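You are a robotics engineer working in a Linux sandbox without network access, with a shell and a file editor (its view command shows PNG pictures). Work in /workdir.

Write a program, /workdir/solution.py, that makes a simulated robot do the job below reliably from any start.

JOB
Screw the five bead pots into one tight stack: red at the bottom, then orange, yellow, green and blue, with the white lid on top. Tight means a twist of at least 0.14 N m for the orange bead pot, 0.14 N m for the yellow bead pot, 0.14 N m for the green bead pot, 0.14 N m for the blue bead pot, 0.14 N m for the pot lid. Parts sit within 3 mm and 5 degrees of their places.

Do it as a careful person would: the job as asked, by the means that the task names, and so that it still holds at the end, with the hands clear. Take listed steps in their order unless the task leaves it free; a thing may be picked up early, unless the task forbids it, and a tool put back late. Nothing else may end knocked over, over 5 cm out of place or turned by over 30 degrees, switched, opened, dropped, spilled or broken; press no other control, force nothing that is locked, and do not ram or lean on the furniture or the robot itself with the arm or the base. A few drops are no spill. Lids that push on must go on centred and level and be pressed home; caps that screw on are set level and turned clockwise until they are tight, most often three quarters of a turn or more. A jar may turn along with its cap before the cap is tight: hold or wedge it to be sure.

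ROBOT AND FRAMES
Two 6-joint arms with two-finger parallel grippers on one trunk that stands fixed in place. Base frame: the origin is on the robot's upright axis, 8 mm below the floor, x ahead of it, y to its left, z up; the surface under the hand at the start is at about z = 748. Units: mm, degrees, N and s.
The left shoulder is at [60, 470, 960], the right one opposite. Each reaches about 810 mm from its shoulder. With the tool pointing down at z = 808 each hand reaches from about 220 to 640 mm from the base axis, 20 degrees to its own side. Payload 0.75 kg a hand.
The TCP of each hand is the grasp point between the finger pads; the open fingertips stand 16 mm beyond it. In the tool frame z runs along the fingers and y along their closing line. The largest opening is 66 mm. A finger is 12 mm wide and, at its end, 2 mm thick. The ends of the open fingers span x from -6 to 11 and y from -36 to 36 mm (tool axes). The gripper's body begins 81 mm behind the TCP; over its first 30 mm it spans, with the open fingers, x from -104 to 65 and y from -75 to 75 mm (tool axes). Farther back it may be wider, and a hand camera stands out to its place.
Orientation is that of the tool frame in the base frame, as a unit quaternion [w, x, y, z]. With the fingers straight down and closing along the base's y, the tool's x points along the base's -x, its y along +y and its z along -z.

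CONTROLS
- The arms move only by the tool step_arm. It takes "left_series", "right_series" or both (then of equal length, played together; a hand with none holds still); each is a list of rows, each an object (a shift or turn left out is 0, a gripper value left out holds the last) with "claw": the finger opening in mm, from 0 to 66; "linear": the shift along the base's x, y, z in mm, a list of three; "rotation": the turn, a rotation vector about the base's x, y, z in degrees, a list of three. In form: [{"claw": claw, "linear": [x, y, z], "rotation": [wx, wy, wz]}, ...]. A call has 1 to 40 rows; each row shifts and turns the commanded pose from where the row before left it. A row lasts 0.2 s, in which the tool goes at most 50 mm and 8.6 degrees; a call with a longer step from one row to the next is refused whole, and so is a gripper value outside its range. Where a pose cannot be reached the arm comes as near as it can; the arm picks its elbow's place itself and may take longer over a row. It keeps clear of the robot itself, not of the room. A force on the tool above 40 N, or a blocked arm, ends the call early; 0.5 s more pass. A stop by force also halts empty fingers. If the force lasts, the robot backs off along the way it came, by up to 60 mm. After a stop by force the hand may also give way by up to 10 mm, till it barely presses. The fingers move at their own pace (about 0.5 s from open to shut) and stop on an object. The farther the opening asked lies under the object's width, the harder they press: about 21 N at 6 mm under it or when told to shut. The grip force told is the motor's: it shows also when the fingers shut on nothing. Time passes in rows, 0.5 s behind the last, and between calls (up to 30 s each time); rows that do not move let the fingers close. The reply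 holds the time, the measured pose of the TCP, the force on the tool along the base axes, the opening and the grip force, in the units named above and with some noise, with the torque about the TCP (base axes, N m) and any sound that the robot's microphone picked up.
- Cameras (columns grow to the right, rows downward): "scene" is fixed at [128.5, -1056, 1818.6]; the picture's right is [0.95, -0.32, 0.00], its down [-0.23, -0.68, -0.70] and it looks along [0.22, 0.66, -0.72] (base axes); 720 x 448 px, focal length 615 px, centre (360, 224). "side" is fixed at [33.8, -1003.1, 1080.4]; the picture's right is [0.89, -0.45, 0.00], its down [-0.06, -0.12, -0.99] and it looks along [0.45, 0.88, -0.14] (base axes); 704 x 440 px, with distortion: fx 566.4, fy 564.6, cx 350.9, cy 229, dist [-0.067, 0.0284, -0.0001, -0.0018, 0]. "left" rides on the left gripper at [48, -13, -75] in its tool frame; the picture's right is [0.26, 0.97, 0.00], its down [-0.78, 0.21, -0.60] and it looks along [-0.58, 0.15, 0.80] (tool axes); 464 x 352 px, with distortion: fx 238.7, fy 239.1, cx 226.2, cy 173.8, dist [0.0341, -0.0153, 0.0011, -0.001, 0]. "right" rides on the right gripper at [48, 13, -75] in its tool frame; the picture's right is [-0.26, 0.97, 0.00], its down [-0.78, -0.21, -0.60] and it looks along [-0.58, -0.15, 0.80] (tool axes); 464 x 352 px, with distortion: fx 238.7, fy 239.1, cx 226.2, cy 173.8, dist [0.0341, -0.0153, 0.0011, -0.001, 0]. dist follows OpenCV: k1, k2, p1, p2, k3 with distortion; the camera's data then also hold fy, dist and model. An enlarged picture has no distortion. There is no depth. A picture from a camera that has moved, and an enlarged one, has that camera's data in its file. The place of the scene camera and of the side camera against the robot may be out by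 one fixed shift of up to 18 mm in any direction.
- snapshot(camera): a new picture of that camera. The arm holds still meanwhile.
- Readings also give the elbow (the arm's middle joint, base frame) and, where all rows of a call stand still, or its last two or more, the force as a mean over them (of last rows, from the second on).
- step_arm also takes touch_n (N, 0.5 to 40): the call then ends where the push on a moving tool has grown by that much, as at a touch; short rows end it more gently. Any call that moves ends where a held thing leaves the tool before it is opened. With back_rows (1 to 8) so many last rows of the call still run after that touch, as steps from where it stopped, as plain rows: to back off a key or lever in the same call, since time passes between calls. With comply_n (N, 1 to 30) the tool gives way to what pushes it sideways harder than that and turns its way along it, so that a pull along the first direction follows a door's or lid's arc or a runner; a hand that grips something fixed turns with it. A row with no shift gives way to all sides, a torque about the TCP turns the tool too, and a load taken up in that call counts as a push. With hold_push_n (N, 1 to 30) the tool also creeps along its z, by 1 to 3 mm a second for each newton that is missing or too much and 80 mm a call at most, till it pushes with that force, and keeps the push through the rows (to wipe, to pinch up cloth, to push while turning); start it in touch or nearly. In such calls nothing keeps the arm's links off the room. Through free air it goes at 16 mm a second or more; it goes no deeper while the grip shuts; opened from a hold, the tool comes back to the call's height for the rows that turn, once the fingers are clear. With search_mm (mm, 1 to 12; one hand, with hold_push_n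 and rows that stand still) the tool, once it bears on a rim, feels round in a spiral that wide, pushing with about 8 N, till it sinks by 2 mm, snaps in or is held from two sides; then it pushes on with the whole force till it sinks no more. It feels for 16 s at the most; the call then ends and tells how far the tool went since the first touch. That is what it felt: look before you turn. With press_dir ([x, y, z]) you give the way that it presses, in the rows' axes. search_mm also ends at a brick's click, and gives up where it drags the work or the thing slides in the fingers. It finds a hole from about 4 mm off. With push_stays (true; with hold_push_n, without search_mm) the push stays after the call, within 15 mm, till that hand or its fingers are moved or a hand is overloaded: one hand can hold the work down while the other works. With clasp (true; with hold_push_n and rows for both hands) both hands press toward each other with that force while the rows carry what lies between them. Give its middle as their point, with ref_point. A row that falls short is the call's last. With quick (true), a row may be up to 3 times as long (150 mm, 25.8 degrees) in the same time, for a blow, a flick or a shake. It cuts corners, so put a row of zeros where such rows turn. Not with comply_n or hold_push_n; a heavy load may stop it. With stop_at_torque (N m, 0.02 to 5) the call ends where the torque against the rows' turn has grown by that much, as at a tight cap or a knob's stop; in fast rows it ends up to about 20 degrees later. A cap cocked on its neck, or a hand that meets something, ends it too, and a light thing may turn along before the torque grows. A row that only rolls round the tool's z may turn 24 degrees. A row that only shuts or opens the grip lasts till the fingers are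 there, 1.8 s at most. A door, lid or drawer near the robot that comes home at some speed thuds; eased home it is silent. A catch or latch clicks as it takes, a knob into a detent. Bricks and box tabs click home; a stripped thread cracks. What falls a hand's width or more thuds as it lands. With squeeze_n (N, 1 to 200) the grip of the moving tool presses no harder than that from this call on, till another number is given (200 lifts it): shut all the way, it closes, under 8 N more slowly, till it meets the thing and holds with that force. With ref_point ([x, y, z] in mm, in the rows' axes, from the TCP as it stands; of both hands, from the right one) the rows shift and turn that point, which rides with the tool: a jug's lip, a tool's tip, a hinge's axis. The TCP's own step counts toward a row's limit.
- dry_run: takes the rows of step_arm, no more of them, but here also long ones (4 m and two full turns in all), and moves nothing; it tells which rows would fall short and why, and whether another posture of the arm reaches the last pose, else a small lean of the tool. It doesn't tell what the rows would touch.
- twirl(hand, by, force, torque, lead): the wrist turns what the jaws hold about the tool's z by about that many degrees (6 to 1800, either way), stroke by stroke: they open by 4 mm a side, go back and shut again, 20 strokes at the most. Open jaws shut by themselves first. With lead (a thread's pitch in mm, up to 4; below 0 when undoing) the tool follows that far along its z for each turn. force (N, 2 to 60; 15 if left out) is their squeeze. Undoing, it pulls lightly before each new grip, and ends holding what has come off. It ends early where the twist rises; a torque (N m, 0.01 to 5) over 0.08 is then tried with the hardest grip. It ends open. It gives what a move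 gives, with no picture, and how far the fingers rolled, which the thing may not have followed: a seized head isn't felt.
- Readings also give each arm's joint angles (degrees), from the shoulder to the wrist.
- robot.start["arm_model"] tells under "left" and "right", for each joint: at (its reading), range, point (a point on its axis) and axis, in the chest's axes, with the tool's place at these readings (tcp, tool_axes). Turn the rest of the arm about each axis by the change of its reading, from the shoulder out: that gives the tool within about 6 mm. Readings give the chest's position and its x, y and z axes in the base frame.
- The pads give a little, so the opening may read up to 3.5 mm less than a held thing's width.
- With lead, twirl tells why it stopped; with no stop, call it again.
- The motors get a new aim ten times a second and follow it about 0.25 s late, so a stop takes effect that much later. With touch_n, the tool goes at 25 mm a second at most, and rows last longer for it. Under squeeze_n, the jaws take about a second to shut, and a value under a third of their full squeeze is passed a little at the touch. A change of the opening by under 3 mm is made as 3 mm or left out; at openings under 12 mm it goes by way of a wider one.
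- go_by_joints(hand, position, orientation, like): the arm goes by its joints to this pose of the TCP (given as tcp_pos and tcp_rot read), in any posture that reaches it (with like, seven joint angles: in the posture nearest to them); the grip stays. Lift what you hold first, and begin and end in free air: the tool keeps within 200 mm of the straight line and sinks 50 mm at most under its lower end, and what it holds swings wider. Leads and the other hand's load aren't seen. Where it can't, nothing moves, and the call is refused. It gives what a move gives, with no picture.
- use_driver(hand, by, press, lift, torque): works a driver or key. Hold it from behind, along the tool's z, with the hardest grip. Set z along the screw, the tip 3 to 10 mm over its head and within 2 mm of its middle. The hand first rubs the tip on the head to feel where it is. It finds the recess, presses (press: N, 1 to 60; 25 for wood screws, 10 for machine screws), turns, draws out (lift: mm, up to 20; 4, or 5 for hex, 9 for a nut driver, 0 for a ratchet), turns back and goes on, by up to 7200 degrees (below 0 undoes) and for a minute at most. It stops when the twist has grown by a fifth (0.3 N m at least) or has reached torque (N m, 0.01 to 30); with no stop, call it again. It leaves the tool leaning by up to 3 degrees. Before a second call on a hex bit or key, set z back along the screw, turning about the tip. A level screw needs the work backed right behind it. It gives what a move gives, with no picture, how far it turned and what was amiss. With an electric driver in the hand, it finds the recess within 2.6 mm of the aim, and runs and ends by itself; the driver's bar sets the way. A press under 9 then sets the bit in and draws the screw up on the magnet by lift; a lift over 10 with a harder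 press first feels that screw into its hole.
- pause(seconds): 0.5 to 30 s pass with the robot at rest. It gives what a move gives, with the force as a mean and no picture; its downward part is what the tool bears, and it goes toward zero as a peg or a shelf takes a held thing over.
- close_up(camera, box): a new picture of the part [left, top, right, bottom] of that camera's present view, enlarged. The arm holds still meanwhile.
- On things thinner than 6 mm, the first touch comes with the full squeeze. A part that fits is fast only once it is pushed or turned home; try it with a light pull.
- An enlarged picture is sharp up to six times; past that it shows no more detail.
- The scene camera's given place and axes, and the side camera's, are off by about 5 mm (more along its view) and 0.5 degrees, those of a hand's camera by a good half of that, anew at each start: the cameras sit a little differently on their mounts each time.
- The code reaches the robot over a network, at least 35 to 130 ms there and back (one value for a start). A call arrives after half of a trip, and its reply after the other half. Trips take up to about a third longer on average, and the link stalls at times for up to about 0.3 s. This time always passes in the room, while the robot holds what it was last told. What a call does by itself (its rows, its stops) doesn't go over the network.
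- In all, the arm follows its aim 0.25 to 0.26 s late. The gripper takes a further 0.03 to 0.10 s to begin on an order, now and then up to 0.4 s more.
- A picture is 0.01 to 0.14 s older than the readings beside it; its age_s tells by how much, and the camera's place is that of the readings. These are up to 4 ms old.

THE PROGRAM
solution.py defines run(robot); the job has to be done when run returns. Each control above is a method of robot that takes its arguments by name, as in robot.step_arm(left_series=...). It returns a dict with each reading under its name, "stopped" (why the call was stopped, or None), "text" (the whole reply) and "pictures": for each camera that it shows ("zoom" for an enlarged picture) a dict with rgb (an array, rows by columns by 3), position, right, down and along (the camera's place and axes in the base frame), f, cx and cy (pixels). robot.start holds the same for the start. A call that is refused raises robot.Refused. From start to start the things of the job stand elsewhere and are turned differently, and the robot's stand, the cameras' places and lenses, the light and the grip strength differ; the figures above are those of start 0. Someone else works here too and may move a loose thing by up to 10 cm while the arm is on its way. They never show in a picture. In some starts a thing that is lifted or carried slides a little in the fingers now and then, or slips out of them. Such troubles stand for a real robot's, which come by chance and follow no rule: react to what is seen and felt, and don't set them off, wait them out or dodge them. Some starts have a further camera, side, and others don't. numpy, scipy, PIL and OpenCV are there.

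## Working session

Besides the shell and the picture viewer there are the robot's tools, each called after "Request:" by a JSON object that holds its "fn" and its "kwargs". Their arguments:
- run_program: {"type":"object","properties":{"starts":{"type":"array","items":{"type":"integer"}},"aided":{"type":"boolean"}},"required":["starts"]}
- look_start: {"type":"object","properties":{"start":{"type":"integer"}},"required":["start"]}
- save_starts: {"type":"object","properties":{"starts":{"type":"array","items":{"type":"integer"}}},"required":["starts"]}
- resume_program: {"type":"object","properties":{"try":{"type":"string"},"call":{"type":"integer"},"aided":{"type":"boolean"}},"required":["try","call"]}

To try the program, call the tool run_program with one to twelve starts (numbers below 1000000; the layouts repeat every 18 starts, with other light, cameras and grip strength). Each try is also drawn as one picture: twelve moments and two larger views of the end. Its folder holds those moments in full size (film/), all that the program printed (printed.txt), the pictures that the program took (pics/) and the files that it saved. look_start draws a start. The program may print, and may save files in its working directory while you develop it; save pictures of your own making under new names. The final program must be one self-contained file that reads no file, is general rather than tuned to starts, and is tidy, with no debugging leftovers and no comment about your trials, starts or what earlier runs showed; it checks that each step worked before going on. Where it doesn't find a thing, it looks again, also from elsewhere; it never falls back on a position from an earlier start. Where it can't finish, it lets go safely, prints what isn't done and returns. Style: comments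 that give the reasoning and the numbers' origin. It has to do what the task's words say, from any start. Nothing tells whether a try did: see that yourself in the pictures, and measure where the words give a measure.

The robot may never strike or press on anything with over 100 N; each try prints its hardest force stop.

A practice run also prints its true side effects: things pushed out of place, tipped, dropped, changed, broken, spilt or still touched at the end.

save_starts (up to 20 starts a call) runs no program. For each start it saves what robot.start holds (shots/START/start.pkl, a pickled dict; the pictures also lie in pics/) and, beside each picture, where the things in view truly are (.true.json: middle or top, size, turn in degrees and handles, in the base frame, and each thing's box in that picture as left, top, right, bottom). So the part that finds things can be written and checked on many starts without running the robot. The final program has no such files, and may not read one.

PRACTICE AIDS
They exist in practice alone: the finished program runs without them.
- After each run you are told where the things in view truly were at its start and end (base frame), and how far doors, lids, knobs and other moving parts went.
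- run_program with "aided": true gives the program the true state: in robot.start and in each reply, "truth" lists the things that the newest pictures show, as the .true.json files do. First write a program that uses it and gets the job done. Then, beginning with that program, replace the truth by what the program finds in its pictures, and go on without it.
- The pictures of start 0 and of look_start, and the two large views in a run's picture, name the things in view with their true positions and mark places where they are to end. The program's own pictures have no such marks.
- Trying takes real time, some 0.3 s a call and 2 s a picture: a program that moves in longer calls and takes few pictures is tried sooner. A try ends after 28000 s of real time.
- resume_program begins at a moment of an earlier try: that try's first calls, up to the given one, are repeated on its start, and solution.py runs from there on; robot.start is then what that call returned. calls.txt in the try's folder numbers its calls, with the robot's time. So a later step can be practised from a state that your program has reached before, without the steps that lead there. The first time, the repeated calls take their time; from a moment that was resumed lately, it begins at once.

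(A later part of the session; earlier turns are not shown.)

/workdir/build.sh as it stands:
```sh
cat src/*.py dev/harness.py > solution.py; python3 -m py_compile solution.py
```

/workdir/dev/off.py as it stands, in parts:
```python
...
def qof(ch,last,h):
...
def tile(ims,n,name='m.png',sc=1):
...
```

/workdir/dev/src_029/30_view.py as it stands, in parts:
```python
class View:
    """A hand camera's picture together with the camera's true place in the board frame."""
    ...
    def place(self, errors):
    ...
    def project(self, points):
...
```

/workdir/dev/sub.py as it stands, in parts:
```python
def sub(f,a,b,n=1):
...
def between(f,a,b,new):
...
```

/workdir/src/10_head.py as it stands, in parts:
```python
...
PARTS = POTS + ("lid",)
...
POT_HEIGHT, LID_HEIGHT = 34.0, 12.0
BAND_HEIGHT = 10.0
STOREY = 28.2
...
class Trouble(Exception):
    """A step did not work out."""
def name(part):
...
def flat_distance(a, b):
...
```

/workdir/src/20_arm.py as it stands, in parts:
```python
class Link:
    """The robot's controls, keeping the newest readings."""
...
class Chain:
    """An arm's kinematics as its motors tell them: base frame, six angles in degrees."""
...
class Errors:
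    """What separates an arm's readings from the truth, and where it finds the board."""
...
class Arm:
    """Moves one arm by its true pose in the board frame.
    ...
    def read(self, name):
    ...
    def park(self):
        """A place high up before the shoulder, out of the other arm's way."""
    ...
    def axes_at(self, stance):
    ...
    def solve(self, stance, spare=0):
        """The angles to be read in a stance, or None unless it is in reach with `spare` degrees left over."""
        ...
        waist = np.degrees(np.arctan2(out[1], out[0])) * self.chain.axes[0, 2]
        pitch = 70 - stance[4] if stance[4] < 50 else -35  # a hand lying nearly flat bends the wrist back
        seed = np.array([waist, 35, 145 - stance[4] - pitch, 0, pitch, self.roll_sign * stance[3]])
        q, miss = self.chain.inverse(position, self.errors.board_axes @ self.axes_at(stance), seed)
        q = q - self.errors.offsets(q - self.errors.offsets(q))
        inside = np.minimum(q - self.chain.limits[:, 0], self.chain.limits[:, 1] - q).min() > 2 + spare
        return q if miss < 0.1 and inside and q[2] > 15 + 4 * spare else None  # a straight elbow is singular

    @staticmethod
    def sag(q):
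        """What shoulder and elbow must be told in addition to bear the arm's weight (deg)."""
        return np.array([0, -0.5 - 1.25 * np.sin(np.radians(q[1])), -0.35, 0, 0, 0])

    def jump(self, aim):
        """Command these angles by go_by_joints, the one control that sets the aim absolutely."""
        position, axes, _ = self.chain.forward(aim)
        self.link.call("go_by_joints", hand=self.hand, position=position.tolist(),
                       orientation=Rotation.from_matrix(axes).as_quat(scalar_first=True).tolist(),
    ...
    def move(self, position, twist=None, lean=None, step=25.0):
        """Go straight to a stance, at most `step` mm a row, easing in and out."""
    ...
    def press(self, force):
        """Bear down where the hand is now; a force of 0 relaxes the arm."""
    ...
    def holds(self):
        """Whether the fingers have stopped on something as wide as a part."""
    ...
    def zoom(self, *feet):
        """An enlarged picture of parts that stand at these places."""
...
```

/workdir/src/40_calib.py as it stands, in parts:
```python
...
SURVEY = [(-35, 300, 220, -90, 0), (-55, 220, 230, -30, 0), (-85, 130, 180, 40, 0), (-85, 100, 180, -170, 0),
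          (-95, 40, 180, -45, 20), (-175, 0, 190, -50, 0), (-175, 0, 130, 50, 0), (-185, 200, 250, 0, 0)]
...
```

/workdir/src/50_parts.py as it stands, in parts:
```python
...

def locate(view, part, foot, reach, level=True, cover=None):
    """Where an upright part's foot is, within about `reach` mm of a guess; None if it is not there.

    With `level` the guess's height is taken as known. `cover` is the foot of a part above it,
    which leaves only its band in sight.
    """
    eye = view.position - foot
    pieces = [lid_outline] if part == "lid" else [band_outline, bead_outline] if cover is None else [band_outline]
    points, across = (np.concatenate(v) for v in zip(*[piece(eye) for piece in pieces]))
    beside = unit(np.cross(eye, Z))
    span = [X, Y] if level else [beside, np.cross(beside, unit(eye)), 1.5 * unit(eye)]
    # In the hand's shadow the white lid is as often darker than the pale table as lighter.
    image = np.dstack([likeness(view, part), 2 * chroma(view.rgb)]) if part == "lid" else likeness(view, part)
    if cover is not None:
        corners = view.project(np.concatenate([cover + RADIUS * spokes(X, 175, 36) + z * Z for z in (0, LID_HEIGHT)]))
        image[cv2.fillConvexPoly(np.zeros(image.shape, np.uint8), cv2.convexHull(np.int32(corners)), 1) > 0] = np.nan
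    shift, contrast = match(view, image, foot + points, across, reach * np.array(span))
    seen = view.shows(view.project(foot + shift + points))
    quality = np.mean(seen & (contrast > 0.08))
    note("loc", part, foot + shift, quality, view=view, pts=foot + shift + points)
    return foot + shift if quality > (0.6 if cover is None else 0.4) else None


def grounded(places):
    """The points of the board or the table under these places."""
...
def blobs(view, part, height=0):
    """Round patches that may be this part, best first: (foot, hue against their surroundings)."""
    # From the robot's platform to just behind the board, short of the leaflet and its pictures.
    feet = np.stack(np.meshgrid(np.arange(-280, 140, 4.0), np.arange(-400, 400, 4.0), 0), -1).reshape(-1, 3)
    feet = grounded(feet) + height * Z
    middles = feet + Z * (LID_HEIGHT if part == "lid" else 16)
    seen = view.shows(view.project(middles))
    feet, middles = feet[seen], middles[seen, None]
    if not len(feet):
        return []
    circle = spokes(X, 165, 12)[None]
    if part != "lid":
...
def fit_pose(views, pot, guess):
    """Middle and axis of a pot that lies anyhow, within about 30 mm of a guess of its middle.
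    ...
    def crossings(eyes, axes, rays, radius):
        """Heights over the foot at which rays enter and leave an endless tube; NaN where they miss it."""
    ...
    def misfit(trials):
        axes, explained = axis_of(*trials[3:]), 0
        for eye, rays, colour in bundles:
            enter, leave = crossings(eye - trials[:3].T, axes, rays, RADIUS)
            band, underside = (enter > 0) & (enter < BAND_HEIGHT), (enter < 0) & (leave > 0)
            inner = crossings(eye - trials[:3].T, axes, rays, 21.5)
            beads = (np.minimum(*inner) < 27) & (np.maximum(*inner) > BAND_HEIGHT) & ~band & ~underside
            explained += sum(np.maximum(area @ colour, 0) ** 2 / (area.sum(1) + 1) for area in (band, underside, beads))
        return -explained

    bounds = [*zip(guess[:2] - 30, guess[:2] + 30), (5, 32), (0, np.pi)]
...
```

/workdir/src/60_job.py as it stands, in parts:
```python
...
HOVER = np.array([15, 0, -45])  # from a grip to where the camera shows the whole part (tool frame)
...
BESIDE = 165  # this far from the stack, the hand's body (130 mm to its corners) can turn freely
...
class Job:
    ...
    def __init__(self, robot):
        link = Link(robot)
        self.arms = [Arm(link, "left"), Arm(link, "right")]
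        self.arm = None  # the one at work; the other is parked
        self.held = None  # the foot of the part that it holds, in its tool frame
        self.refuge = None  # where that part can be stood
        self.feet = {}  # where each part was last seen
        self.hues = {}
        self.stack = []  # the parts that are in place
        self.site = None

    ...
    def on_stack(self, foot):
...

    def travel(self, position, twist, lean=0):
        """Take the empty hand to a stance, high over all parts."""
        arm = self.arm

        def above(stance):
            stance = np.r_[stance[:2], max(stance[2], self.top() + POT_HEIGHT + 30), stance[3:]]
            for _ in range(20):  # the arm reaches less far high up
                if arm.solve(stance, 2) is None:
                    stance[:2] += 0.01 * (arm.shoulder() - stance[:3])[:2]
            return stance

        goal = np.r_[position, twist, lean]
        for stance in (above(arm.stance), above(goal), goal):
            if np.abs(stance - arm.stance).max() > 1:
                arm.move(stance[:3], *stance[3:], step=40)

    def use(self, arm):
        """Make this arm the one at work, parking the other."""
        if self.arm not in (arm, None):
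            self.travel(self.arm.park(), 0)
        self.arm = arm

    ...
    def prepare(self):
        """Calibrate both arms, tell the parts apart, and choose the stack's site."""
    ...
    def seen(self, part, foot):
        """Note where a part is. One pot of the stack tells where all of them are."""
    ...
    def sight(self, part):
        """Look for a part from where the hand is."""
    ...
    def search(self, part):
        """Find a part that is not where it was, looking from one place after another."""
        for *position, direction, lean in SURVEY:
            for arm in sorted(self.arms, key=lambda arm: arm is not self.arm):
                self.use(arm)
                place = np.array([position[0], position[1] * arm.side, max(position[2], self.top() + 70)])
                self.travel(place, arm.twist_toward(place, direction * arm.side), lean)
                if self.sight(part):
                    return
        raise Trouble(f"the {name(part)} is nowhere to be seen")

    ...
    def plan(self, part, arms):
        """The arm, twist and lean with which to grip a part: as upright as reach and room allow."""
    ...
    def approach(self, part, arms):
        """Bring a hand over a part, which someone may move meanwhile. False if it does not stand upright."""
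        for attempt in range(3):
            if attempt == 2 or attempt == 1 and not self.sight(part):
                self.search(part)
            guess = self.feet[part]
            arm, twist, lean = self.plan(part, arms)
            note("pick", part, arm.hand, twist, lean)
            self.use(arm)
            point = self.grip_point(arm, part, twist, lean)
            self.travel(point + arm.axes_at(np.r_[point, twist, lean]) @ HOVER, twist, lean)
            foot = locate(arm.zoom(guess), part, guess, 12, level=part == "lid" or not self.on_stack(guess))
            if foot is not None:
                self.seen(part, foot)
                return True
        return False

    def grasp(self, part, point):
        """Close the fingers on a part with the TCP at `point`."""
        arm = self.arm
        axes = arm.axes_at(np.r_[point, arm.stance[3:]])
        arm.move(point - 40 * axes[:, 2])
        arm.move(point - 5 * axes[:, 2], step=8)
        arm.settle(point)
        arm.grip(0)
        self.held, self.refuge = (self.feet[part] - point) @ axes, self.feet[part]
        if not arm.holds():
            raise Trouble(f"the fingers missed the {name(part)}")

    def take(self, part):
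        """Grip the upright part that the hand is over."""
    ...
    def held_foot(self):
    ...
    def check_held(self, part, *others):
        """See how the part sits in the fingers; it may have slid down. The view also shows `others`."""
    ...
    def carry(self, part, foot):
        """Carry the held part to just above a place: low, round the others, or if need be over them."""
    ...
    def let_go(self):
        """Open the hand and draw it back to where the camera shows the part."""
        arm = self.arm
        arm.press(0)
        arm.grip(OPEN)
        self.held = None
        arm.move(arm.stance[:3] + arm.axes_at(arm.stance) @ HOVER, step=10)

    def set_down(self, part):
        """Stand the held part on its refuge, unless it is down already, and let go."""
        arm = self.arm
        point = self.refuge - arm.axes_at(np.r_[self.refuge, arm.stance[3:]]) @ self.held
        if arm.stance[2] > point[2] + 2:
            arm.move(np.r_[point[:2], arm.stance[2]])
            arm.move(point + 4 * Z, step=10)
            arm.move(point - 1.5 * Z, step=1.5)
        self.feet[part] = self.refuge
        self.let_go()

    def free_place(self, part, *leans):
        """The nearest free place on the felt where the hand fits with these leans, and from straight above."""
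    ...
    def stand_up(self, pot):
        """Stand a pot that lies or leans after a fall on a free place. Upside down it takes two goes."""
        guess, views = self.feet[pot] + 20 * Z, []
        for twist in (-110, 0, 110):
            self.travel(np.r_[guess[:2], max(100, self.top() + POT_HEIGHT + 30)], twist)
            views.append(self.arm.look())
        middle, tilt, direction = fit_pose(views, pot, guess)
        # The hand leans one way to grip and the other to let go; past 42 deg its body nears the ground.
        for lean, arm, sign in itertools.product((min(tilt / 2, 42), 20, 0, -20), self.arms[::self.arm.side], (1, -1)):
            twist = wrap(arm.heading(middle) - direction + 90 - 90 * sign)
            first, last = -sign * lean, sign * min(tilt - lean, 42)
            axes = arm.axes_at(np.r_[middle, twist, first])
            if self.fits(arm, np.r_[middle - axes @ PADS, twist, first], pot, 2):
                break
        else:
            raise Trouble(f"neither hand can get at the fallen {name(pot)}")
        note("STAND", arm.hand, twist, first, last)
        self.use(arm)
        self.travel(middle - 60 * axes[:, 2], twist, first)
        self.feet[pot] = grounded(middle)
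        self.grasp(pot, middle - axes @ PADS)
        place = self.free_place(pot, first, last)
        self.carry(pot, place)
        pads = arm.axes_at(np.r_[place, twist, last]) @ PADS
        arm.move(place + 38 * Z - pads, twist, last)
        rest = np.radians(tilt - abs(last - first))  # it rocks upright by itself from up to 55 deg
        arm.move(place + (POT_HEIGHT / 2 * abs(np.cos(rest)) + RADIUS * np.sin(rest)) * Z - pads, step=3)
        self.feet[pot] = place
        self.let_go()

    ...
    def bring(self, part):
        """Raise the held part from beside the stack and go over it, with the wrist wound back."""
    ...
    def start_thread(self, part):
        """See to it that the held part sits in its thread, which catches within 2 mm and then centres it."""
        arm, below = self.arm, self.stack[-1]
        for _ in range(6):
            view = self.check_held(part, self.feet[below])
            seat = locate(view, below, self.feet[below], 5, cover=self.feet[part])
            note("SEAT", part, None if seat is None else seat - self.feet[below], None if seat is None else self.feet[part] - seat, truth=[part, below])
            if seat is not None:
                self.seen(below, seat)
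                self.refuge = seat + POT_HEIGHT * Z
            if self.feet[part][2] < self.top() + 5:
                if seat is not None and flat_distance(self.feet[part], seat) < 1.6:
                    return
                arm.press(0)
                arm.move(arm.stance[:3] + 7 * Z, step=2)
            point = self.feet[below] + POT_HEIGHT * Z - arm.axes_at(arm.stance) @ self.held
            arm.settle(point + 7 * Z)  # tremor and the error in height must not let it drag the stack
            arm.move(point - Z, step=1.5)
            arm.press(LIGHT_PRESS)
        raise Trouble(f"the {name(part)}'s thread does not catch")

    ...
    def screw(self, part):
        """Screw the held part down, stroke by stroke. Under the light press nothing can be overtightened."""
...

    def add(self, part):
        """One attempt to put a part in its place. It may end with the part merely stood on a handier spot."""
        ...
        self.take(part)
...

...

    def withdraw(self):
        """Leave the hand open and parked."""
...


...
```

```bash
cd /workdir && cat dev/c7.py; cat runs/029*/notes.txt runs/028*/notes.txt | grep -B1 -E " held | MEASURE" | grep "loc " | awk '{print $NF, $3}' | sort -n | head -24 | tr '\n' ';'
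```

```text
exec(open('/workdir/dev/off.py').read())
run,h,a,b=sys.argv[1],sys.argv[2],int(sys.argv[3]),int(sys.argv[4])
L=pickle.load(open(f'/workdir/runs/{run}/log.pkl','rb'));o='left' if h=='right' else 'right'
ch=Chain(L[0][2],h);P=None;acc=[]
for i,(c,kw,r) in enumerate(L):
    if c!='pause' and acc:
        if a<i<b:
            q=qof(ch,acc[-1],h);aim=ch.inverse(P,R,q)[0]
            print(i,aim-q,np.mean([x[h+'_moment'] for x in acc],0),'other',np.mean([np.r_[x[o+'_ft_force'],x[o+'_moment']] for x in acc],0))
        acc=[]
    if c=='go_by_joints' and kw['hand']==h: P=np.array(kw['position']);R=Rotation.from_quat(kw['orientation'],scalar_first=True).as_matrix()
    if c=='step_arm' and P is not None:
        for row in kw.get(h+'_series',[]): P=P+row.get('linear',0);R=turn(row.get('rotation',[0,0,0]),1)@R
    if c=='pause': acc.append(r)
0.70 blue;0.72 blue;0.74 blue;0.76 blue;0.76 blue;0.78 blue;0.78 blue;0.80 blue;0.80 blue;0.80 blue;0.80 blue;0.80 lid;0.81 blue;0.81 blue;0.81 blue;0.81 blue;0.81 blue;0.81 blue;0.81 blue;0.81 blue;0.81 blue;0.81 blue;0.81 blue;0.81 blue;
```

```bash
cd /workdir && cat dev/c6.py; grep " pose " runs/02[356]*/notes.txt runs/030*/notes.txt | cut -c1-120
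```

```text
exec(open('/workdir/dev/off.py').read())
for run in sys.argv[1:]:
    L=pickle.load(open(f'/workdir/runs/{run}/log.pkl','rb'))
    for h in('left','right'):
        ch=Chain(L[0][2],h);P=None;D=[];acc=[]
        for i,(c,kw,r) in enumerate(L):
            if c!='pause' and acc:
                q=qof(ch,acc[-1],h);aim=ch.inverse(P,R,q)[0];J=ch.forward(q)[2].copy();J[:3]/=1000
                w=np.mean([np.r_[a[h+'_ft_force'],a[h+'_moment']] for a in acc],0)
                if w[2]>12: D.append(np.r_[aim-q-Arm.sag(q),np.degrees(-J.T@w/Arm.STIFFNESS),np.degrees(-J[2]*w[2]/Arm.STIFFNESS),w[2],i])
                acc=[]
            if c=='go_by_joints' and kw['hand']==h: P=np.array(kw['position']);R=Rotation.from_quat(kw['orientation'],scalar_first=True).as_matrix()
            if c=='step_arm' and P is not None:
                for row in kw.get(h+'_series',[]): P=P+row.get('linear',0);R=turn(row.get('rotation',[0,0,0]),1)@R
            if c=='pause': acc.append(r)
        D=np.array(D);first=np.r_[True,np.diff(D[:,-1])>40]
        for nm,E in(('first',D[first]),('last',D[np.roll(first,-1)])): m=E.mean(0);print(run,h[0],nm,'lead',m[[1,2,4]],'read',m[[7,8,10]],'ideal',m[[13,14,16]],'F %.0f'%m[18])
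runs/023_start0/notes.txt:#446 TROUBLE the right arm: stopped in row 11 (right hand): the held thing left the tool; the 
runs/023_start1/notes.txt:#444 TROUBLE the right arm: stopped in row 4 (right hand): the held thing left the tool; the c
runs/025_start1/notes.txt:#371 TROUBLE the left arm: stopped in row 10 (left hand): the held thing left the tool; the co
runs/026_start3/notes.txt:#1126 TROUBLE the right arm: stopped in row 1 (right hand): the held thing left the tool; the 
runs/030_start2/notes.txt:#583 pose [-178.5  126.6    5.5] [  5.3 189.1] -215.68
runs/030_start2/notes.txt:#771 pose [-183.5  131.8    5.1] [  5.8 287.6] -216.11
runs/030_start2/notes.txt:#841 pose [-70.2 139.2  12.4] [  1.  292.5] -207.28
runs/030_start2/notes.txt:#907 pose [-71.1 141.   12.5] [  1.8 188.7] -207.96
runs/030_start2/notes.txt:#979 pose [-71.7 139.4  11.1] [  2.6 184.5] -207.28
runs/030_start2/notes.txt:#1049 pose [-70.6 138.9  12.3] [  1.8 184.1] -206.75
```

```bash
cd /workdir && cat dev/c8.py dev/c9.py; ls runs/030_start2/pics | sed -n 100,106p; ls runs/030_start2/pics | wc -l; sed -n 573,585p runs/030_start2/calls.txt | cut -c1-100
```

```text
import pickle,glob,sys,numpy as np
for d in sum([sorted(glob.glob('/workdir/runs/'+a+'*')) for a in sys.argv[1:]],[]):
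    L=pickle.load(open(d+'/log.pkl','rb'));N=[l.split() for l in open(d+'/notes.txt')]
    H=[int(l[0][1:]) for l in N if l[1]=='holding']
    if not H: continue
    h=[l[3] for l in N if l[1:3]==['pick','lid']][-1];o=[]
    for l in N:
        k=int(l[0][1:])
        if l[1]=='roll' and k>H[0]:
            m=np.mean([L[j][2][h+'_moment'] for j in range(k-3,k+1)],0);o.append('%.0f/%.0f'%(100*float(l[3]),100*np.hypot(*m[:2])))
    print(d[-7:],' '.join(o))
exec(open('/workdir/dev/off.py').read())
def note(*a,**k): print('   ',*a)
for run,ks,p,g in (('022_start0',(262,270,283),'orange',(-214,-255,12)),('022_start0',(291,304,312),'orange',(-230,-240,12)),('025_start1',(380,388,401),'yellow',(-120,47,12)),('025_start1',(409,422,430),'yellow',(-135,35,12)),('022_start0',(112,),'orange',(50,-190,12))):
    LO=pickle.load(open(f'/workdir/runs/{run}/locs.pkl','rb'));V=[]
    for a in LO:
        if a[0] in ks:
            v=View.__new__(View);v.__dict__.update(a[2]);v.rgb=np.float32(v.rgb);V.append(v)
    t=time.time();fit_pose(V,p,np.array(g,float));print(run,time.time()-t)
247_right.png
254_zoom.json
254_zoom.png
271_zoom.json
271_zoom.png
289_zoom.json
289_zoom.png
236
573 749.0 s step_arm
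574 749.8 s go_by_joints
575 755.2 s step_arm
576 755.9 s go_by_joints
577 756.0 s snapshot
578 761.2 s step_arm
579 762.0 s go_by_joints
580 762.0 s snapshot
581 767.2 s step_arm
582 768.0 s go_by_joints
583 768.0 s snapshot
584 770.4 s step_arm
585 771.2 s go_by_joints
```

```bash
cd /workdir && cat >> dev/off.py <<'E'
import json,re,os
def load_views(run,calls):
    """Views of the given calls of a run, rebuilt from pics, log and the calibration notes."""
    d=f'/workdir/runs/{run}';L=pickle.load(open(d+'/log.pkl','rb'));E={}
    for l in open(d+'/notes.txt'):
        if ' cal ' in l:
            a,b=[np.array(s.split(),float) for s in re.findall(r'\[(.*?)\]',l)];E[l.split()[2]]=Errors(a,b)
    files=sorted([f for f in os.listdir(d+'/pics') if f.endswith('png') and not f.startswith('000')],key=lambda f:int(f.split('_')[0]))
    idx=[i for i,(c,kw,r) in enumerate(L) if c in('snapshot','close_up')];assert len(idx)==len(files),(len(idx),len(files))
    V=[];T={}
    for k in calls:
        f=d+'/pics/'+files[idx.index(k)];pic=json.load(open(f[:-3]+'json'));pic['rgb']=cv2.imread(f)[...,::-1]
        h=L[k][1]['camera'];last={}
        for c,kw,r in L[:k+1]:
            last.update(r)
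            for t in r.get('truth') or []: T[t['name'].replace('pot ','').split()[0]]=t
        ch=Chain(L[0][2],h);V.append(View(pic,ch,qof(ch,last,h),E[h]))
    return V,T
E
cat > dev/f1.py <<'E'
exec(open('/workdir/dev/off.py').read())
def note(*a,**k): print('   ',*a)
C=[]
for run,ks,p,g in (('022_start0',(262,270,283),'orange',(-214,-255,12)),('022_start0',(291,304,312),'orange',(-230,-240,12)),('025_start1',(380,388,401),'yellow',(-120,47,12)),('025_start1',(409,422,430),'yellow',(-135,35,12))):
    LO=pickle.load(open(f'/workdir/runs/{run}/locs.pkl','rb'));V=[]
    for a in LO:
        if a[0] in ks:
            v=View.__new__(View);v.__dict__.update(a[2]);v.rgb=np.float32(v.rgb);V.append(v)
    C.append((V,p,g))
for k,g in ((583,(-180,129,12)),(841,(-70,140,20))):
    C.append((load_views('030_start2',(k-6,k-3,k))[0],'yellow',g))
if __name__=='__main__':
  for V,p,g in C: t=time.time();fit_pose(V,p,np.array(g,float))
  print(time.time()-t)
  ims=[]
  for V,p,g in C[::2]:
    for v in V:
        u=v.project(np.array(g,float));ims.append(cv2.resize(cv2.getRectSubPix(np.uint8(v.rgb),(int(v.focal[0]*.6),)*2,tuple(map(float,u))),(240,240)))
  tile(ims,len(ims)//2+1)
E
python3 dev/f1.py
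```

```text
    pose [-218.85 -258.95   18.66] [ 91.45 339.71] -404.497532241431
    pose [-218.79 -258.09   18.61] [ 92.05 341.13] -409.0828208635256
    pose [-125.41   46.13   21.84] [69.39  0.91] -286.637093692077
    pose [-125.45   46.33   22.12] [ 70.29 362.06] -280.0939709718982
    pose [-178.6   126.5     5.29] [  2.14 239.04] -215.21946958401008
    pose [-69.26 139.2   12.31] [  6.1  149.09] -205.6221569834671
0.6466567516326904
```

View /workdir/m.png

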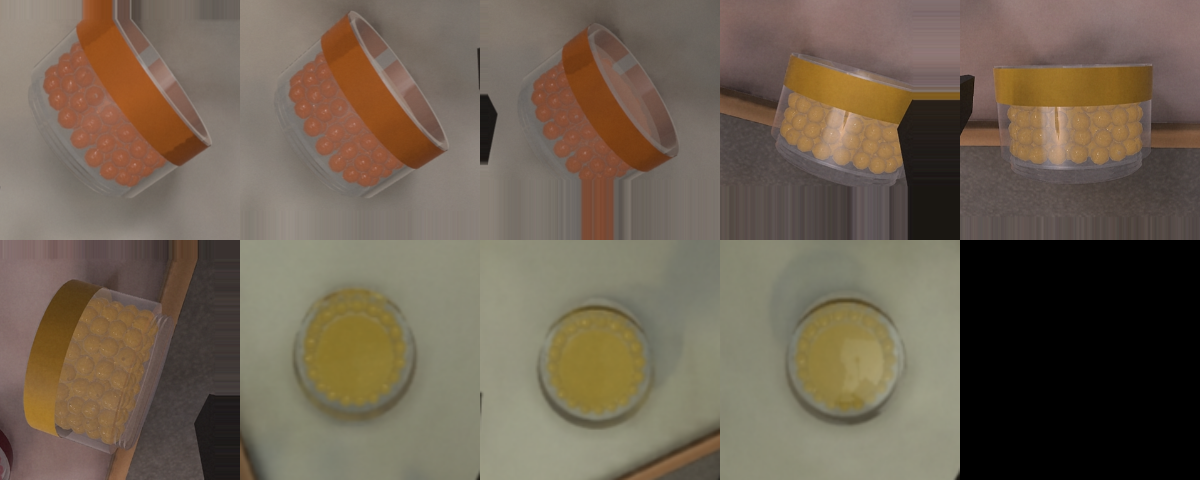

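```bash
cd /workdir && cat dev/sub.py && python3 - <<'E'
exec(open('/workdir/dev/sub.py').read())
sub('50_parts.py','''            band, underside = (enter > 0) & (enter < BAND_HEIGHT), (enter < 0) & (leave > 0)
            inner = crossings(eye - trials[:3].T, axes, rays, 21.5)
            beads = (np.minimum(*inner) < 27) & (np.maximum(*inner) > BAND_HEIGHT) & ~band & ~underside
''','''            inner = crossings(eye - trials[:3].T, axes, rays, 21.5)
            band = (enter > 0) & (enter < BAND_HEIGHT)
            beads = (np.minimum(*inner) < 27) & (np.maximum(*inner) > 8) & ~band
            underside = (enter < 0) & (leave > 0) & ~beads
''')
E
python3 dev/f1.py
```

```text
def sub(f,a,b,n=1):
    f='/workdir/src/'+f
    s=open(f).read(); assert a in s,(f,a); open(f,'w').write(s.replace(a,b,n))
def between(f,a,b,new):
    f='/workdir/src/'+f
    s=open(f).read(); i=s.index(a); j=s.index(b,i+1); open(f,'w').write(s[:i]+new+s[j:])
    pose [-218.58 -259.15   18.54] [ 90.94 339.45] -403.103189458717
    pose [-217.74 -258.87   17.46] [ 90.23 339.15] -405.25536460115256
    pose [-125.15   46.24   21.56] [68.56  0.99] -288.0327335308397
    pose [-125.38   45.88   21.68] [69.76  2.25] -285.9779960360129
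    pose [-178.48  126.5     5.75] [177.12 109.05] -219.41144709220566
    pose [-69.93 139.35  13.03] [178.66 342.83] -210.89595672340624
0.5866613388061523
```

View /workdir/runs/030_start6/film/00_0s.png

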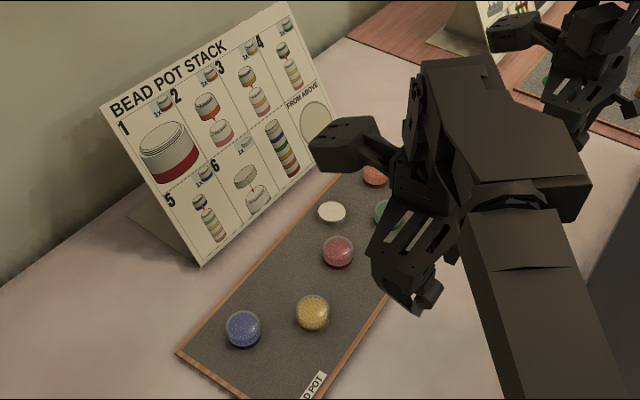

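```bash
cd /workdir && python3 - <<'E'
import pickle,glob
for d in sorted(glob.glob('runs/029*'))[:5]:
    L=pickle.load(open(d+'/log.pkl','rb'))
    print([(t['name'][:14],[int(v) for v in t.get('centre',t.get('top'))[:2]]) for t in L[0][2]['truth'] if 'bead pot' not in t['name'] and 'lid' not in t['name']])
E
cat > dev/f2.py <<'E'
exec(open('/workdir/dev/off.py').read())
L=pickle.load(open('/workdir/runs/030_start3/log.pkl','rb'))
class R: start=L[0][2]
a=Arm(Link(R),'right')
for z in (790,850,900,960):
    print(z,[(x,max([y for y in range(-100,150,5) if all(a.solve(np.r_[x,y,z,t,0.],2) is not None for t in (-160,160))] or [None])) for x in (280,310,340,370)])
E
python3 dev/f2.py
```

```text
[]
[]
[('brass rod', [462, -849]), ('brass rod', [464, -897]), ('slate foot', [352, -901]), ('sun catcher bo', [352, -901]), ('rod block', [464, -897]), ('top rail', [252, -905]), ('brass rod', [466, -944])]
[('brass rod', [492, -836]), ('brass rod', [496, -884]), ('slate foot', [384, -891]), ('sun catcher bo', [384, -891]), ('top rail', [284, -898]), ('rod block', [496, -884]), ('rail rest', [284, -898]), ('brass rod', [499, -932])]
[]
790 [(280, 80), (310, 70), (340, 55), (370, 35)]
850 [(280, 80), (310, 70), (340, 55), (370, 35)]
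900 [(280, 70), (310, 60), (340, 40), (370, 25)]
960 [(280, 50), (310, 40), (340, 20), (370, 5)]
```

```bash
cd /workdir && cat runs/029*/notes.txt runs/028*/notes.txt runs/030*/notes.txt | grep -c SEAT; grep "SEAT.*None" runs/029*/notes.txt runs/028*/notes.txt runs/030*/notes.txt | cut -c1-120; cat runs/029*/notes.txt | grep -B1 " SEAT " | grep "loc " | awk '{print $NF, $3}' | sort -n | head -12 | tr '\n' ';'
```

```text
147
0.70 red;0.72 red;0.74 red;0.74 red;0.74 red;0.74 red;0.76 blue;0.76 green;0.76 green;0.76 red;0.76 red;0.76 red;
```

```bash
cd /workdir && python3 - <<'E'
exec(open('/workdir/dev/sub.py').read())
f='60_job.py'
sub(f,'''        self.held = None  # the foot of the part that it holds, in its tool frame
''','''        self.part = None  # what it holds
        self.held = None  # that part's foot in the tool frame
''')
sub(f,'''        for *position, direction, lean in SURVEY:
''','''        for *position, direction, lean in SURVEY + [(-150, 260, 250, 90, 0)]:  # at last beyond the board's end
''')
sub(f,'''            foot = locate(arm.zoom(guess), part, guess, 12, level=part == "lid" or not self.on_stack(guess))
''','''            # Nearly all of an upright pot's outline shows from here; one upside down matches three quarters.
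            foot = locate(arm.zoom(guess), part, guess, 12, level=part == "lid" or not self.on_stack(guess),
                          share=0.6 if part == "lid" else 0.8)
''')
sub(f,'''        self.held, self.refuge = (self.feet[part] - point) @ axes, self.feet[part]
''','''        self.part, self.held, self.refuge = part, (self.feet[part] - point) @ axes, self.feet[part]
''')
sub(f,'''        self.held = None
        arm.move(arm.stance[:3] + arm.axes_at''','''        self.part = None
        arm.move(arm.stance[:3] + arm.axes_at''')
sub(f,'def set_down(self, part):','def set_down(self):')
sub(f,'''        self.feet[part] = self.refuge
        self.let_go()''','''        self.seen(self.part, self.refuge)
        self.let_go()''')
sub(f,'''                self.refuge = seat + POT_HEIGHT * Z
            if self.feet[part][2] < self.top() + 5:
                if seat is not None and flat_distance(self.feet[part], seat) < 1.6:
                    return
                arm.press(0)
                arm.move(arm.stance[:3] + 7 * Z, step=2)
''','''                self.refuge = seat + POT_HEIGHT * Z
            if self.feet[part][2] < self.top() + 5:
                if seat is not None and flat_distance(self.feet[part], seat) < 1.6:
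                    return
                arm.press(0)
                arm.move(arm.stance[:3] + 7 * Z, step=2)
            elif seat is None:
                self.sight(below)
                self.refuge = self.free_place(part, 0)
                raise Trouble("the stack is no longer under the hand")
''')
between(f,'    def add(self, part):','    def withdraw(self):','''    def check_stack(self, arm):
        """Let an arm look at the stack, and put it back on its site if it has been pushed away."""
        top = self.stack[-1]
        for _ in range(3):
            if not self.approach(top, [arm]):
                raise Trouble("the stack does not stand")
            over = np.r_[self.feet[top][:2], self.top() + 70, 0, 0]
            if flat_distance(over, self.site) < 45 and arm.solve(over, 2) is not None:
                return
            note("RESTORE", over, self.site)
            self.take(top)
            self.refuge = self.site + (len(self.stack) - 1) * STOREY * Z
            arm.move(arm.stance[:3] + 6 * Z, step=2)
            self.set_down()
        raise Trouble("the stack does not stay within reach")

    def add(self, part):
        """One attempt to put a part in its place. It may end with the part merely stood on a handier spot."""
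        arm, _, lean = self.plan(part, self.arms)
        if self.stack and not lean and not self.on_stack(self.feet[part]):
            self.check_stack(arm)  # with the arm that will screw: the two calibrations differ by some millimetres
        if not self.approach(part, self.arms):
            if part == "lid":
                raise Trouble("the lid does not lie flat")
            return self.stand_up(part)
        self.take(part)
        if part == "red":
            self.carry(part, self.site)
            self.check_held(part)
            self.set_down()
            if not self.approach(part, self.arms):
                return self.stand_up(part)
        else:
            if not self.on_stack(self.feet[part]):
                lean, depth = self.arm.stance[4], self.held[2]
                self.carry(part, self.free_place(part, lean) if lean else self.feet["red"] + BESIDE * self.arm.side * Y)
                self.check_held(part)
                if lean or self.arm is not arm or self.held[2] > depth + (3 if part == "lid" else 6):
                    return self.set_down()  # to be gripped afresh, from straight above
                self.bring(part)
            self.start_thread(part)
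            self.screw(part)
        self.stack.append(part)

    def recover(self):
        """After trouble, get the hand empty and clear, and note where to look for what it held."""
        if self.part is None:
            return
        if self.arm.holds():
            return self.set_down()
        foot = self.held_foot()
        self.seen(self.part, np.r_[foot[:2], self.top()] if self.on_stack(foot) else grounded(foot))
        note("LOST", self.part, foot)
        self.let_go()

    def work(self):
        self.prepare()
        for part in PARTS:
            for _ in range(10):
                try:
                    self.recover()
                    self.add(part)
                except Trouble as trouble:
                    print(f"Trying again: {trouble}.")
                    note("TROUBLE", trouble)
                if part in self.stack:
                    break
            else:
                self.recover()
                raise Trouble(f"too many attempts at the {name(part)}")

''')
between(f,'    def travel(self','    def use(self','''    def travel(self, position, twist, lean=0):
        """Take the empty hand to a stance, high over all parts."""
        arm, height = self.arm, self.top() + POT_HEIGHT + 30
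        goal = np.r_[position, twist, lean]
        above = [arm.within_reach(np.r_[end[:2], max(end[2], height), end[3:]]) for end in (arm.stance, goal)]
        for stance in (*above, goal):
            if np.abs(stance - arm.stance).max() > 1:
                arm.move(stance[:3], *stance[3:], step=40)

''')
sub(f,'''            self.travel(np.r_[guess[:2], max(100, self.top() + POT_HEIGHT + 30)], twist)
''','''            stance = np.r_[guess[:2], max(90, self.top() + POT_HEIGHT + 30), twist, 0]
            stance[:3] += 0.5 * stance[2] * self.arm.axes_at(stance)[:, 0]  # aslant, so that the band shows
            self.travel(self.arm.within_reach(stance)[:3], twist)
''')
sub('20_arm.py','''    @staticmethod
    def sag(q):''','''    def within_reach(self, stance):
        """This stance, if need be drawn toward the parking place until the arm reaches it."""
        for part in np.arange(0, 1, 0.02):
            nearer = np.r_[stance[:2] + part * (self.park()[:2] - stance[:2]), stance[2:]]
            if self.solve(nearer, 2) is not None:
                break
        return nearer

    @staticmethod
    def sag(q):''')
f='50_parts.py'
sub(f,'def locate(view, part, foot, reach, level=True, cover=None):','def locate(view, part, foot, reach, level=True, cover=None, share=0.6):')
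sub(f,'''    which leaves only its band in sight.
''','''    which leaves only its band in sight. `share` of the outline has to lie on edges.
''')
sub(f,'quality > (0.6 if cover is None else 0.4)','quality > (share if cover is None else 0.7 * share)')
sub(f,'np.arange(-280, 140, 4.0), np.arange(-400, 400, 4.0)','np.arange(-320, 140, 4.0), np.arange(-520, 520, 4.0)')
E
grep -n "set_down\|recover\|self.held" src/60_job.py | wc -l; sh build.sh
```

```text
23
```

```bash
cd /workdir && python3 - <<'E'
import pickle,glob
for d in sorted(glob.glob('runs/029*')+glob.glob('runs/028*')):
    L=pickle.load(open(d+'/log.pkl','rb'))
    P=[t['centre'][:2] for c,kw,r in L for t in r.get('truth') or [] if t['name'].startswith('red be') and t['centre'][0]<400 and t['tilt']==0]
    print(d[5:],[int(v) for v in P[15]],[int(v) for v in P[-1]],end='; ')
E
sed -i 's/,t,0.\],2)/,t,0.],0)/' dev/f2.py; echo; python3 dev/f2.py
```

```text
028_start2 [336, 0] [309, 5]; 028_start5 [324, 4] [316, 15]; 028_start6 [340, -4] [284, -8]; 028_start7 [335, 2] [327, -2]; 028_start8 [333, -2] [315, 9]; 028_start9 [317, 6] [318, -5]; 029_start10 [359, -9] [337, -17]; 029_start11 [349, -5] [329, -2]; 029_start12 [353, -9] [321, -4]; 029_start13 [344, -2] [348, 3]; 029_start14 [335, 1] [326, -11]; 029_start15 [353, -1] [335, -9]; 029_start16 [345, -7] [317, -6]; 029_start17 [337, -3] [319, 4]; 
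790 [(280, 85), (310, 70), (340, 55), (370, 40)]
850 [(280, 85), (310, 70), (340, 55), (370, 40)]
900 [(280, 75), (310, 60), (340, 45), (370, 30)]
960 [(280, 55), (310, 40), (340, 25), (370, 10)]
```

```bash
cd /workdir && python3 - <<'E'
exec(open('/workdir/dev/sub.py').read())
f='60_job.py'
sub(f,'''            over = np.r_[self.feet[top][:2], self.top() + 70, 0, 0]
            if flat_distance(over, self.site) < 45 and arm.solve(over, 2) is not None:
                return
''','''            over = np.r_[self.feet[top][:2], self.top() + 60, 0, 0]
            if flat_distance(over, self.site) < (15 if arm.solve(over, 2) is None else 45):
                return
''')
sub(f,'''        arm.move(arm.stance[:3] + arm.axes_at(arm.stance) @ HOVER, step=10)
''','''        arm.move(arm.within_reach(arm.stance + np.r_[arm.axes_at(arm.stance) @ HOVER, 0, 0])[:3], step=10)
''')
E
sh build.sh
```

```text
(no output)
```

Request:
{"fn": "run_program", "kwargs": {"starts": [0,1,3,7,12,5], "aided": true}}

```text
start 0: the program ran to its end; ended at 1706 s after 1306 calls; force stops 0; side effects: none; picture: runs/031_start0/film.png
truly, at the start (base frame, mm): red bead pot middle [514.0, 17.0, 773.0], turned -90.0 degrees; orange bead pot middle [553.0, -184.0, 773.0], turned -90.0 degrees; yellow bead pot middle [484.0, 137.0, 773.0], turned -90.0 degrees; green bead pot middle [484.0, -103.0, 773.0], turned -90.0 degrees; blue bead pot middle [555.0, 216.0, 773.0], turned -90.0 degrees; pot lid middle [574.0, -59.0, 762.0], turned -90.0 degrees; brass rod middle [425.0, -868.0, 815.0], turned -91.0 degrees; brass rod middle [424.0, -916.0, 815.0], turned -91.0 degrees; slate foot middle [312.0, -914.0, 769.0], turned -91.0 degrees; rod block middle [424.0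, -916.0, 765.0], turned -91.0 degrees; sun catcher board middle [312.0, -914.0, 752.0], turned -91.0 degrees; brass rod middle [424.0, -964.0, 815.0], turned -91.0 degrees; bead pot board middle [514.0, 17.0, 752.0], turned -90.0 degrees
truly, at the end (base frame, mm): red bead pot middle [317.0, -7.0, 765.0], turned 59.0 degrees; orange bead pot middle [317.0, -7.0, 793.0], turned 83.0 degrees; yellow bead pot middle [317.0, -7.0, 821.0], turned 33.0 degrees; green bead pot middle [317.0, -7.0, 849.0], turned 153.0 degrees; blue bead pot middle [317.0, -7.0, 877.0], turned 149.0 degrees; pot lid middle [317.0, -7.0, 895.0], turned -48.0 degrees
Trying again: the lid is not seen on the stack.
The stack is complete and tight.

start 1: the program ran to its end; ended at 1599 s after 1210 calls; force stops 0; side effects: none; picture: runs/031_start1/film.png
truly, at the start (base frame, mm): red bead pot middle [509.0, 25.0, 767.0], turned -88.0 degrees; orange bead pot middle [557.0, -173.0, 767.0], turned -88.0 degrees; yellow bead pot middle [475.0, 144.0, 767.0], turned -88.0 degrees; green bead pot middle [484.0, -96.0, 767.0], turned -88.0 degrees; blue bead pot middle [542.0, 226.0, 767.0], turned -88.0 degrees; pot lid middle [572.0, -48.0, 756.0], turned -88.0 degrees; bead pot board middle [509.0, 25.0, 746.0], turned -88.0 degrees
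truly, at the end (base frame, mm): red bead pot middle [328.0, -4.0, 759.0], turned 103.0 degrees; orange bead pot middle [328.0, -4.0, 787.0], turned 128.0 degrees; yellow bead pot middle [328.0, -4.0, 815.0], turned 105.0 degrees; green bead pot middle [328.0, -4.0, 843.0], turned 166.0 degrees; blue bead pot middle [328.0, -4.0, 871.0], turned 157.0 degrees; pot lid middle [328.0, -4.0, 889.0], turned -136.0 degrees
The stack is complete and tight.

start 3: the program ran to its end; ended at 1350 s after 1046 calls; force stops 0; side effects: none; picture: runs/031_start3/film.png
truly, at the start (base frame, mm): red bead pot middle [521.0, -4.0, 774.0], turned -94.0 degrees; orange bead pot middle [547.0, -206.0, 774.0], turned -94.0 degrees; yellow bead pot middle [500.0, 118.0, 774.0], turned -94.0 degrees; green bead pot middle [483.0, -121.0, 774.0], turned -94.0 degrees; blue bead pot middle [575.0, 193.0, 774.0], turned -94.0 degrees; pot lid middle [575.0, -83.0, 763.0], turned -94.0 degrees; brass rod middle [366.0, -887.0, 816.0], turned -95.0 degrees; brass rod middle [361.0, -935.0, 816.0], turned -95.0 degrees; rod block middle [361.0, -935.0, 766.0], turned -95.0 degrees; slate foot middle [250.0, -924.0, 770.0], turned -95.0 degrees; brass rod middle [357.0, -982.0, 816.0], turned -95.0 degrees; sun catcher board middle [250.0, -924.0, 753.0], turned -95.0 degrees; bead pot board middle [521.0, -4.0, 753.0], turned -94.0 degrees
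truly, at the end (base frame, mm): red bead pot middle [333.0, -4.0, 766.0], turned 97.0 degrees; orange bead pot middle [333.0, -4.0, 794.0], turned 117.0 degrees; yellow bead pot middle [333.0, -4.0, 822.0], turned 78.0 degrees; green bead pot middle [333.0, -4.0, 850.0], turned 165.0 degrees; blue bead pot middle [333.0, -4.0, 878.0], turned 140.0 degrees; pot lid middle [333.0, -4.0, 896.0], turned -125.0 degrees
The stack is complete and tight.

start 7: the program ran to its end; ended at 1478 s after 1093 calls; force stops 0; side effects: none; picture: runs/031_start7/film.png
truly, at the start (base frame, mm): red bead pot middle [504.0, 18.0, 764.0], turned -85.0 degrees; orange bead pot middle [563.0, -177.0, 764.0], turned -85.0 degrees; yellow bead pot middle [463.0, 135.0, 764.0], turned -85.0 degrees; green bead pot middle [486.0, -104.0, 764.0], turned -85.0 degrees; blue bead pot middle [525.0, 221.0, 764.0], turned -85.0 degrees; pot lid middle [571.0, -51.0, 753.0], turned -85.0 degrees; bead pot board middle [504.0, 18.0, 743.0], turned -85.0 degrees
truly, at the end (base frame, mm): red bead pot middle [323.0, 3.0, 756.0], turned 93.0 degrees; orange bead pot middle [323.0, 3.0, 784.0], turned 116.0 degrees; yellow bead pot middle [323.0, 3.0, 812.0], turned 129.0 degrees; green bead pot middle [323.0, 3.0, 841.0], turned 158.0 degrees; blue bead pot middle [323.0, 3.0, 869.0], turned 145.0 degrees; pot lid middle [323.0, 3.0, 886.0], turned -123.0 degrees
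The stack is complete and tight.

start 12: the program ran to its end; ended at 1398 s after 1066 calls; force stops 0; side effects: none; picture: runs/031_start12/film.png
truly, at the start (base frame, mm): red bead pot middle [517.0, 10.0, 762.0], turned -87.0 degrees; orange bead pot middle [567.0, -188.0, 762.0], turned -87.0 degrees; yellow bead pot middle [480.0, 128.0, 762.0], turned -87.0 degrees; green bead pot middle [493.0, -112.0, 762.0], turned -87.0 degrees; blue bead pot middle [546.0, 212.0, 762.0], turned -87.0 degrees; pot lid middle [581.0, -62.0, 752.0], turned -87.0 degrees; brass rod middle [462.0, -849.0, 805.0], turned -88.0 degrees; brass rod middle [464.0, -897.0, 805.0], turned -88.0 degrees; slate foot middle [352.0, -901.0, 759.0], turned -88.0 degrees; sun catcher board middle [352.0, -901.0, 742.0], turned -88.0 degrees; rod block middle [464.0, -897.0, 755.0], turned -88.0 degrees; top rail middle [252.0, -905.0, 761.0], turned -88.0 degrees; brass rod middle [466.0, -944.0, 805.0], turned -88.0 degrees; bead pot board middle [517.0, 10.0, 742.0], turned -87.0 degrees
truly, at the end (base frame, mm): red bead pot middle [311.0, -7.0, 754.0], turned 46.0 degrees; orange bead pot middle [311.0, -7.0, 783.0], turned 72.0 degrees; yellow bead pot middle [311.0, -7.0, 811.0], turned 116.0 degrees; green bead pot middle [311.0, -7.0, 839.0], turned 166.0 degrees; blue bead pot middle [311.0, -7.0, 867.0], turned 143.0 degrees; pot lid middle [311.0, -7.0, 885.0], turned -157.0 degrees
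The stack is complete and tight.

start 5: the program ran to its end; ended at 1402 s after 1077 calls; force stops 0; side effects: none; picture: runs/031_start5/film.png
truly, at the start (base frame, mm): red bead pot middle [536.0, -22.0, 759.0], turned -91.0 degrees; orange bead pot middle [572.0, -222.0, 759.0], turned -91.0 degrees; yellow bead pot middle [508.0, 99.0, 759.0], turned -91.0 degrees; green bead pot middle [503.0, -141.0, 759.0], turned -91.0 degrees; blue bead pot middle [579.0, 177.0, 759.0], turned -91.0 degrees; pot lid middle [594.0, -98.0, 748.0], turned -91.0 degrees; brass rod middle [394.0, -906.0, 801.0], turned -94.0 degrees; brass rod middle [391.0, -954.0, 801.0], turned -94.0 degrees; slate foot middle [279.0, -946.0, 755.0], turned -94.0 degrees; rod block middle [391.0, -954.0, 751.0], turned -94.0 degrees; sun catcher board middle [279.0, -946.0, 738.0], turned -94.0 degrees; brass rod middle [388.0, -1002.0, 801.0], turned -94.0 degrees
truly, at the end (base frame, mm): red bead pot middle [328.0, 15.0, 751.0], turned 38.0 degrees; orange bead pot middle [328.0, 15.0, 779.0], turned 36.0 degrees; yellow bead pot middle [328.0, 15.0, 807.0], turned 76.0 degrees; green bead pot middle [328.0, 15.0, 835.0], turned -175.0 degrees; blue bead pot middle [328.0, 15.0, 863.0], turned 151.0 degrees; pot lid middle [328.0, 15.0, 881.0], turned -113.0 degrees
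The stack is complete and tight.
```

```bash
cd /workdir && cp -r src dev/src_031; python3 dev/sum.py 031; grep -E "RESTORE|TROUBLE|sight|LOST|REFUSED" runs/031*/notes.txt | cut -c10-140; awk '/pick lid/{f=1} f' runs/031_start0/notes.txt | grep -v -E "roll|settle" | cut -c1-150 | sed -n 12,60p
```

```text
031_start0 o n2 519/541 | y n2 536/541 | g n2 535/537 | b n3 535/537 | l n2 474/536 grip 20.9
031_start1 o n2 533/540 | y n2 534/539 | g n2 533/540 | b n5 534/541 | l n2 493/539 grip 27.1
031_start12 o n2 537/540 | y n3 534/540 | g n2 533/540 | b n2 534/540 | l n2 469/540 grip 33.1
031_start3 o n2 533/539 | y n2 536/540 | g n2 534/539 | b n2 534/541 | l n2 508/541 grip 32.8
031_start5 o n2 534/541 | y n2 533/540 | g n2 533/539 | b n2 535/540 | l n2 514/540 grip 31.4
031_start7 o n2 531/541 | y n2 508/540 | g n2 530/539 | b n2 532/540 | l n2 509/539 grip 26.9
start0/notes.txt:#1156 TROUBLE the lid is not seen on the stack
start1/notes.txt:#1061 REFUSED
start12/notes.txt:#511 sight green [-238.9 -246.2   -8. ] 171.50
start12/notes.txt:#920 REFUSED
start12/notes.txt:#922 REFUSED
start7/notes.txt:#950 REFUSED
start7/notes.txt:#952 REFUSED
start7/notes.txt:#954 REFUSED
#1000 held lid [-0.5  0.1 18.9] 48.7 21.2
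#1000 loc blue [-197.4  -12.1  104.8] 0.76
#1000 SEAT lid [0.2 0.6 0. ] [ 2.   1.6 48.7] | lid 317 6 912 y93 t6 | blu 316 5 878 y114 t0
#1017 loc lid [-196.3  -11.4  139.8] 1.00
#1017 held lid [-0.9  0.2 20.2] 48.7 21.5
#1017 loc blue [-197.   -12.   104.8] 0.74
#1017 SEAT lid [0.4 0.1 0. ] [ 0.7  0.7 35. ] | lid 317 5 900 y93 t2 | blu 317 5 878 y114 t1
#1025 loc blue [-195.3  -12.9  104.8] 0.80
#1025 MEASURE lid [-1.1  0.6 31.9] | lid 318 4 897 y134 t0 | blu 318 4 878 y84 t0 | red 318 4 765 y-17 t0
#1038 loc lid [-196.   -13.   135.9] 0.97
#1038 held lid [-0.9 -0.5 21.8] 49.2 21.0
#1038 loc blue [-195.7  -12.5  104.8] 0.78
#1038 SEAT lid [-0.4  0.4  0. ] [-0.2 -0.5 31.1] | lid 318 4 897 y134 t0 | blu 318 4 878 y84 t0
#1046 loc blue [-194.8  -16.1  104.8] 0.85
#1046 MEASURE lid [ 1.2  0.9 28.9] | lid 319 1 896 y-66 t0 | blu 319 1 878 y69 t0 | red 319 1 765 y-32 t0
#1065 loc lid [-194.6  -16.1  134.7] 0.96
#1065 held lid [ 0.6 -0.5 18.4] 48.7 21.2
#1065 loc blue [-194.4  -15.9  104.8] 0.78
#1065 SEAT lid [0.4 0.2 0. ] [-0.2 -0.2 29.9] | lid 319 1 896 y-66 t0 | blu 319 1 878 y70 t0
#1069 loc red [-185.5  -29.5   -4. ] 1.00
#1069 HOLD [  8.9 -13.6   4. ] [ 1.3 -0.8 -1.5]
#1088 loc red [-187.4  -26.6   -3.4] 0.93
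#1088 HOLD [  7.1 -10.7   4.6] [-0.3 -0.2 -2.3]
#1100 holding 48.7 [-0.2 -0.6  0.8] | red 320 1 765 y-31 t1 | ora 320 1 793 y-3 t1 | yel 319 1 821 y-49 t1 | gre 319 1 850 y72 t1 | blu 319 0 878 y70 
#1156 loc blue [-195.3  -14.3  104.8] 0.20
#1156 TROUBLE the lid is not seen on the stack
#1156 pick lid right 40 0
#1163 loc lid [-188.9  -14.2  135.9] 0.91
#1173 loc lid [-188.3  -14.   135.3] 0.91
#1173 held lid [-0.2 -0.6 19.2] 48.7 21.3
#1173 loc blue [-195.8  -14.9  104.8] 0.37
#1173 SEAT lid None None | lid 325 3 895 y-85 t0 | blu 325 3 878 y70 t0
#1197 loc lid [-196.   -17.4  134.8] 0.87
#1197 held lid [-0.1 -0.2 19.6] 48.7 21.3
#1197 loc blue [-195.7  -17.5  104.8] 0.81
#1197 SEAT lid [-1.3 -1.6  0. ] [-0.2  0.1 30. ] | lid 318 0 896 y-84 t1 | blu 318 0 878 y71 t1
#1205 loc blue [-196.2  -19.5  104.8] 0.76
#1205 MEASURE lid [ 0.4  0.8 29. ] | lid 317 -3 895 y157 t0 | blu 317 -3 878 y-9 t0 | red 317 -3 765 y-106 t0
#1218 loc lid [-196.   -19.4  134. ] 0.95
#1218 held lid [ 0.7 -0.4 18.9] 49.0 21.1
#1218 loc blue [-195.8  -19.   104.8] 0.80
#1218 SEAT lid [0.5 0.5 0. ] [-0.3 -0.4 29.2] | lid 318 -2 895 y157 t0 | blu 318 -2 878 y-9 t0
#1226 loc blue [-198.2  -22.3  104.8] 0.81
#1226 MEASURE lid [ 0.7  0.6 26.7] | lid 315 -5 895 y-41 t0 | blu 315 -5 878 y153 t0 | red 315 -5 765 y60 t0
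#1235 loc lid [-197.7  -22.4  134.2] 0.99
#1235 held lid [ 1.2 -0.2 18.5] 49.0 20.9
#1235 loc blue [-197.7  -22.1  104.8] 0.78
#1235 SEAT lid [0.5 0.2 0. ] [ 0.  -0.3 29.4] | lid 316 -6 895 y-41 t0 | blu 316 -6 878 y154 t0
#1239 loc red [-189.5  -35.1   -3.5] 1.00
```

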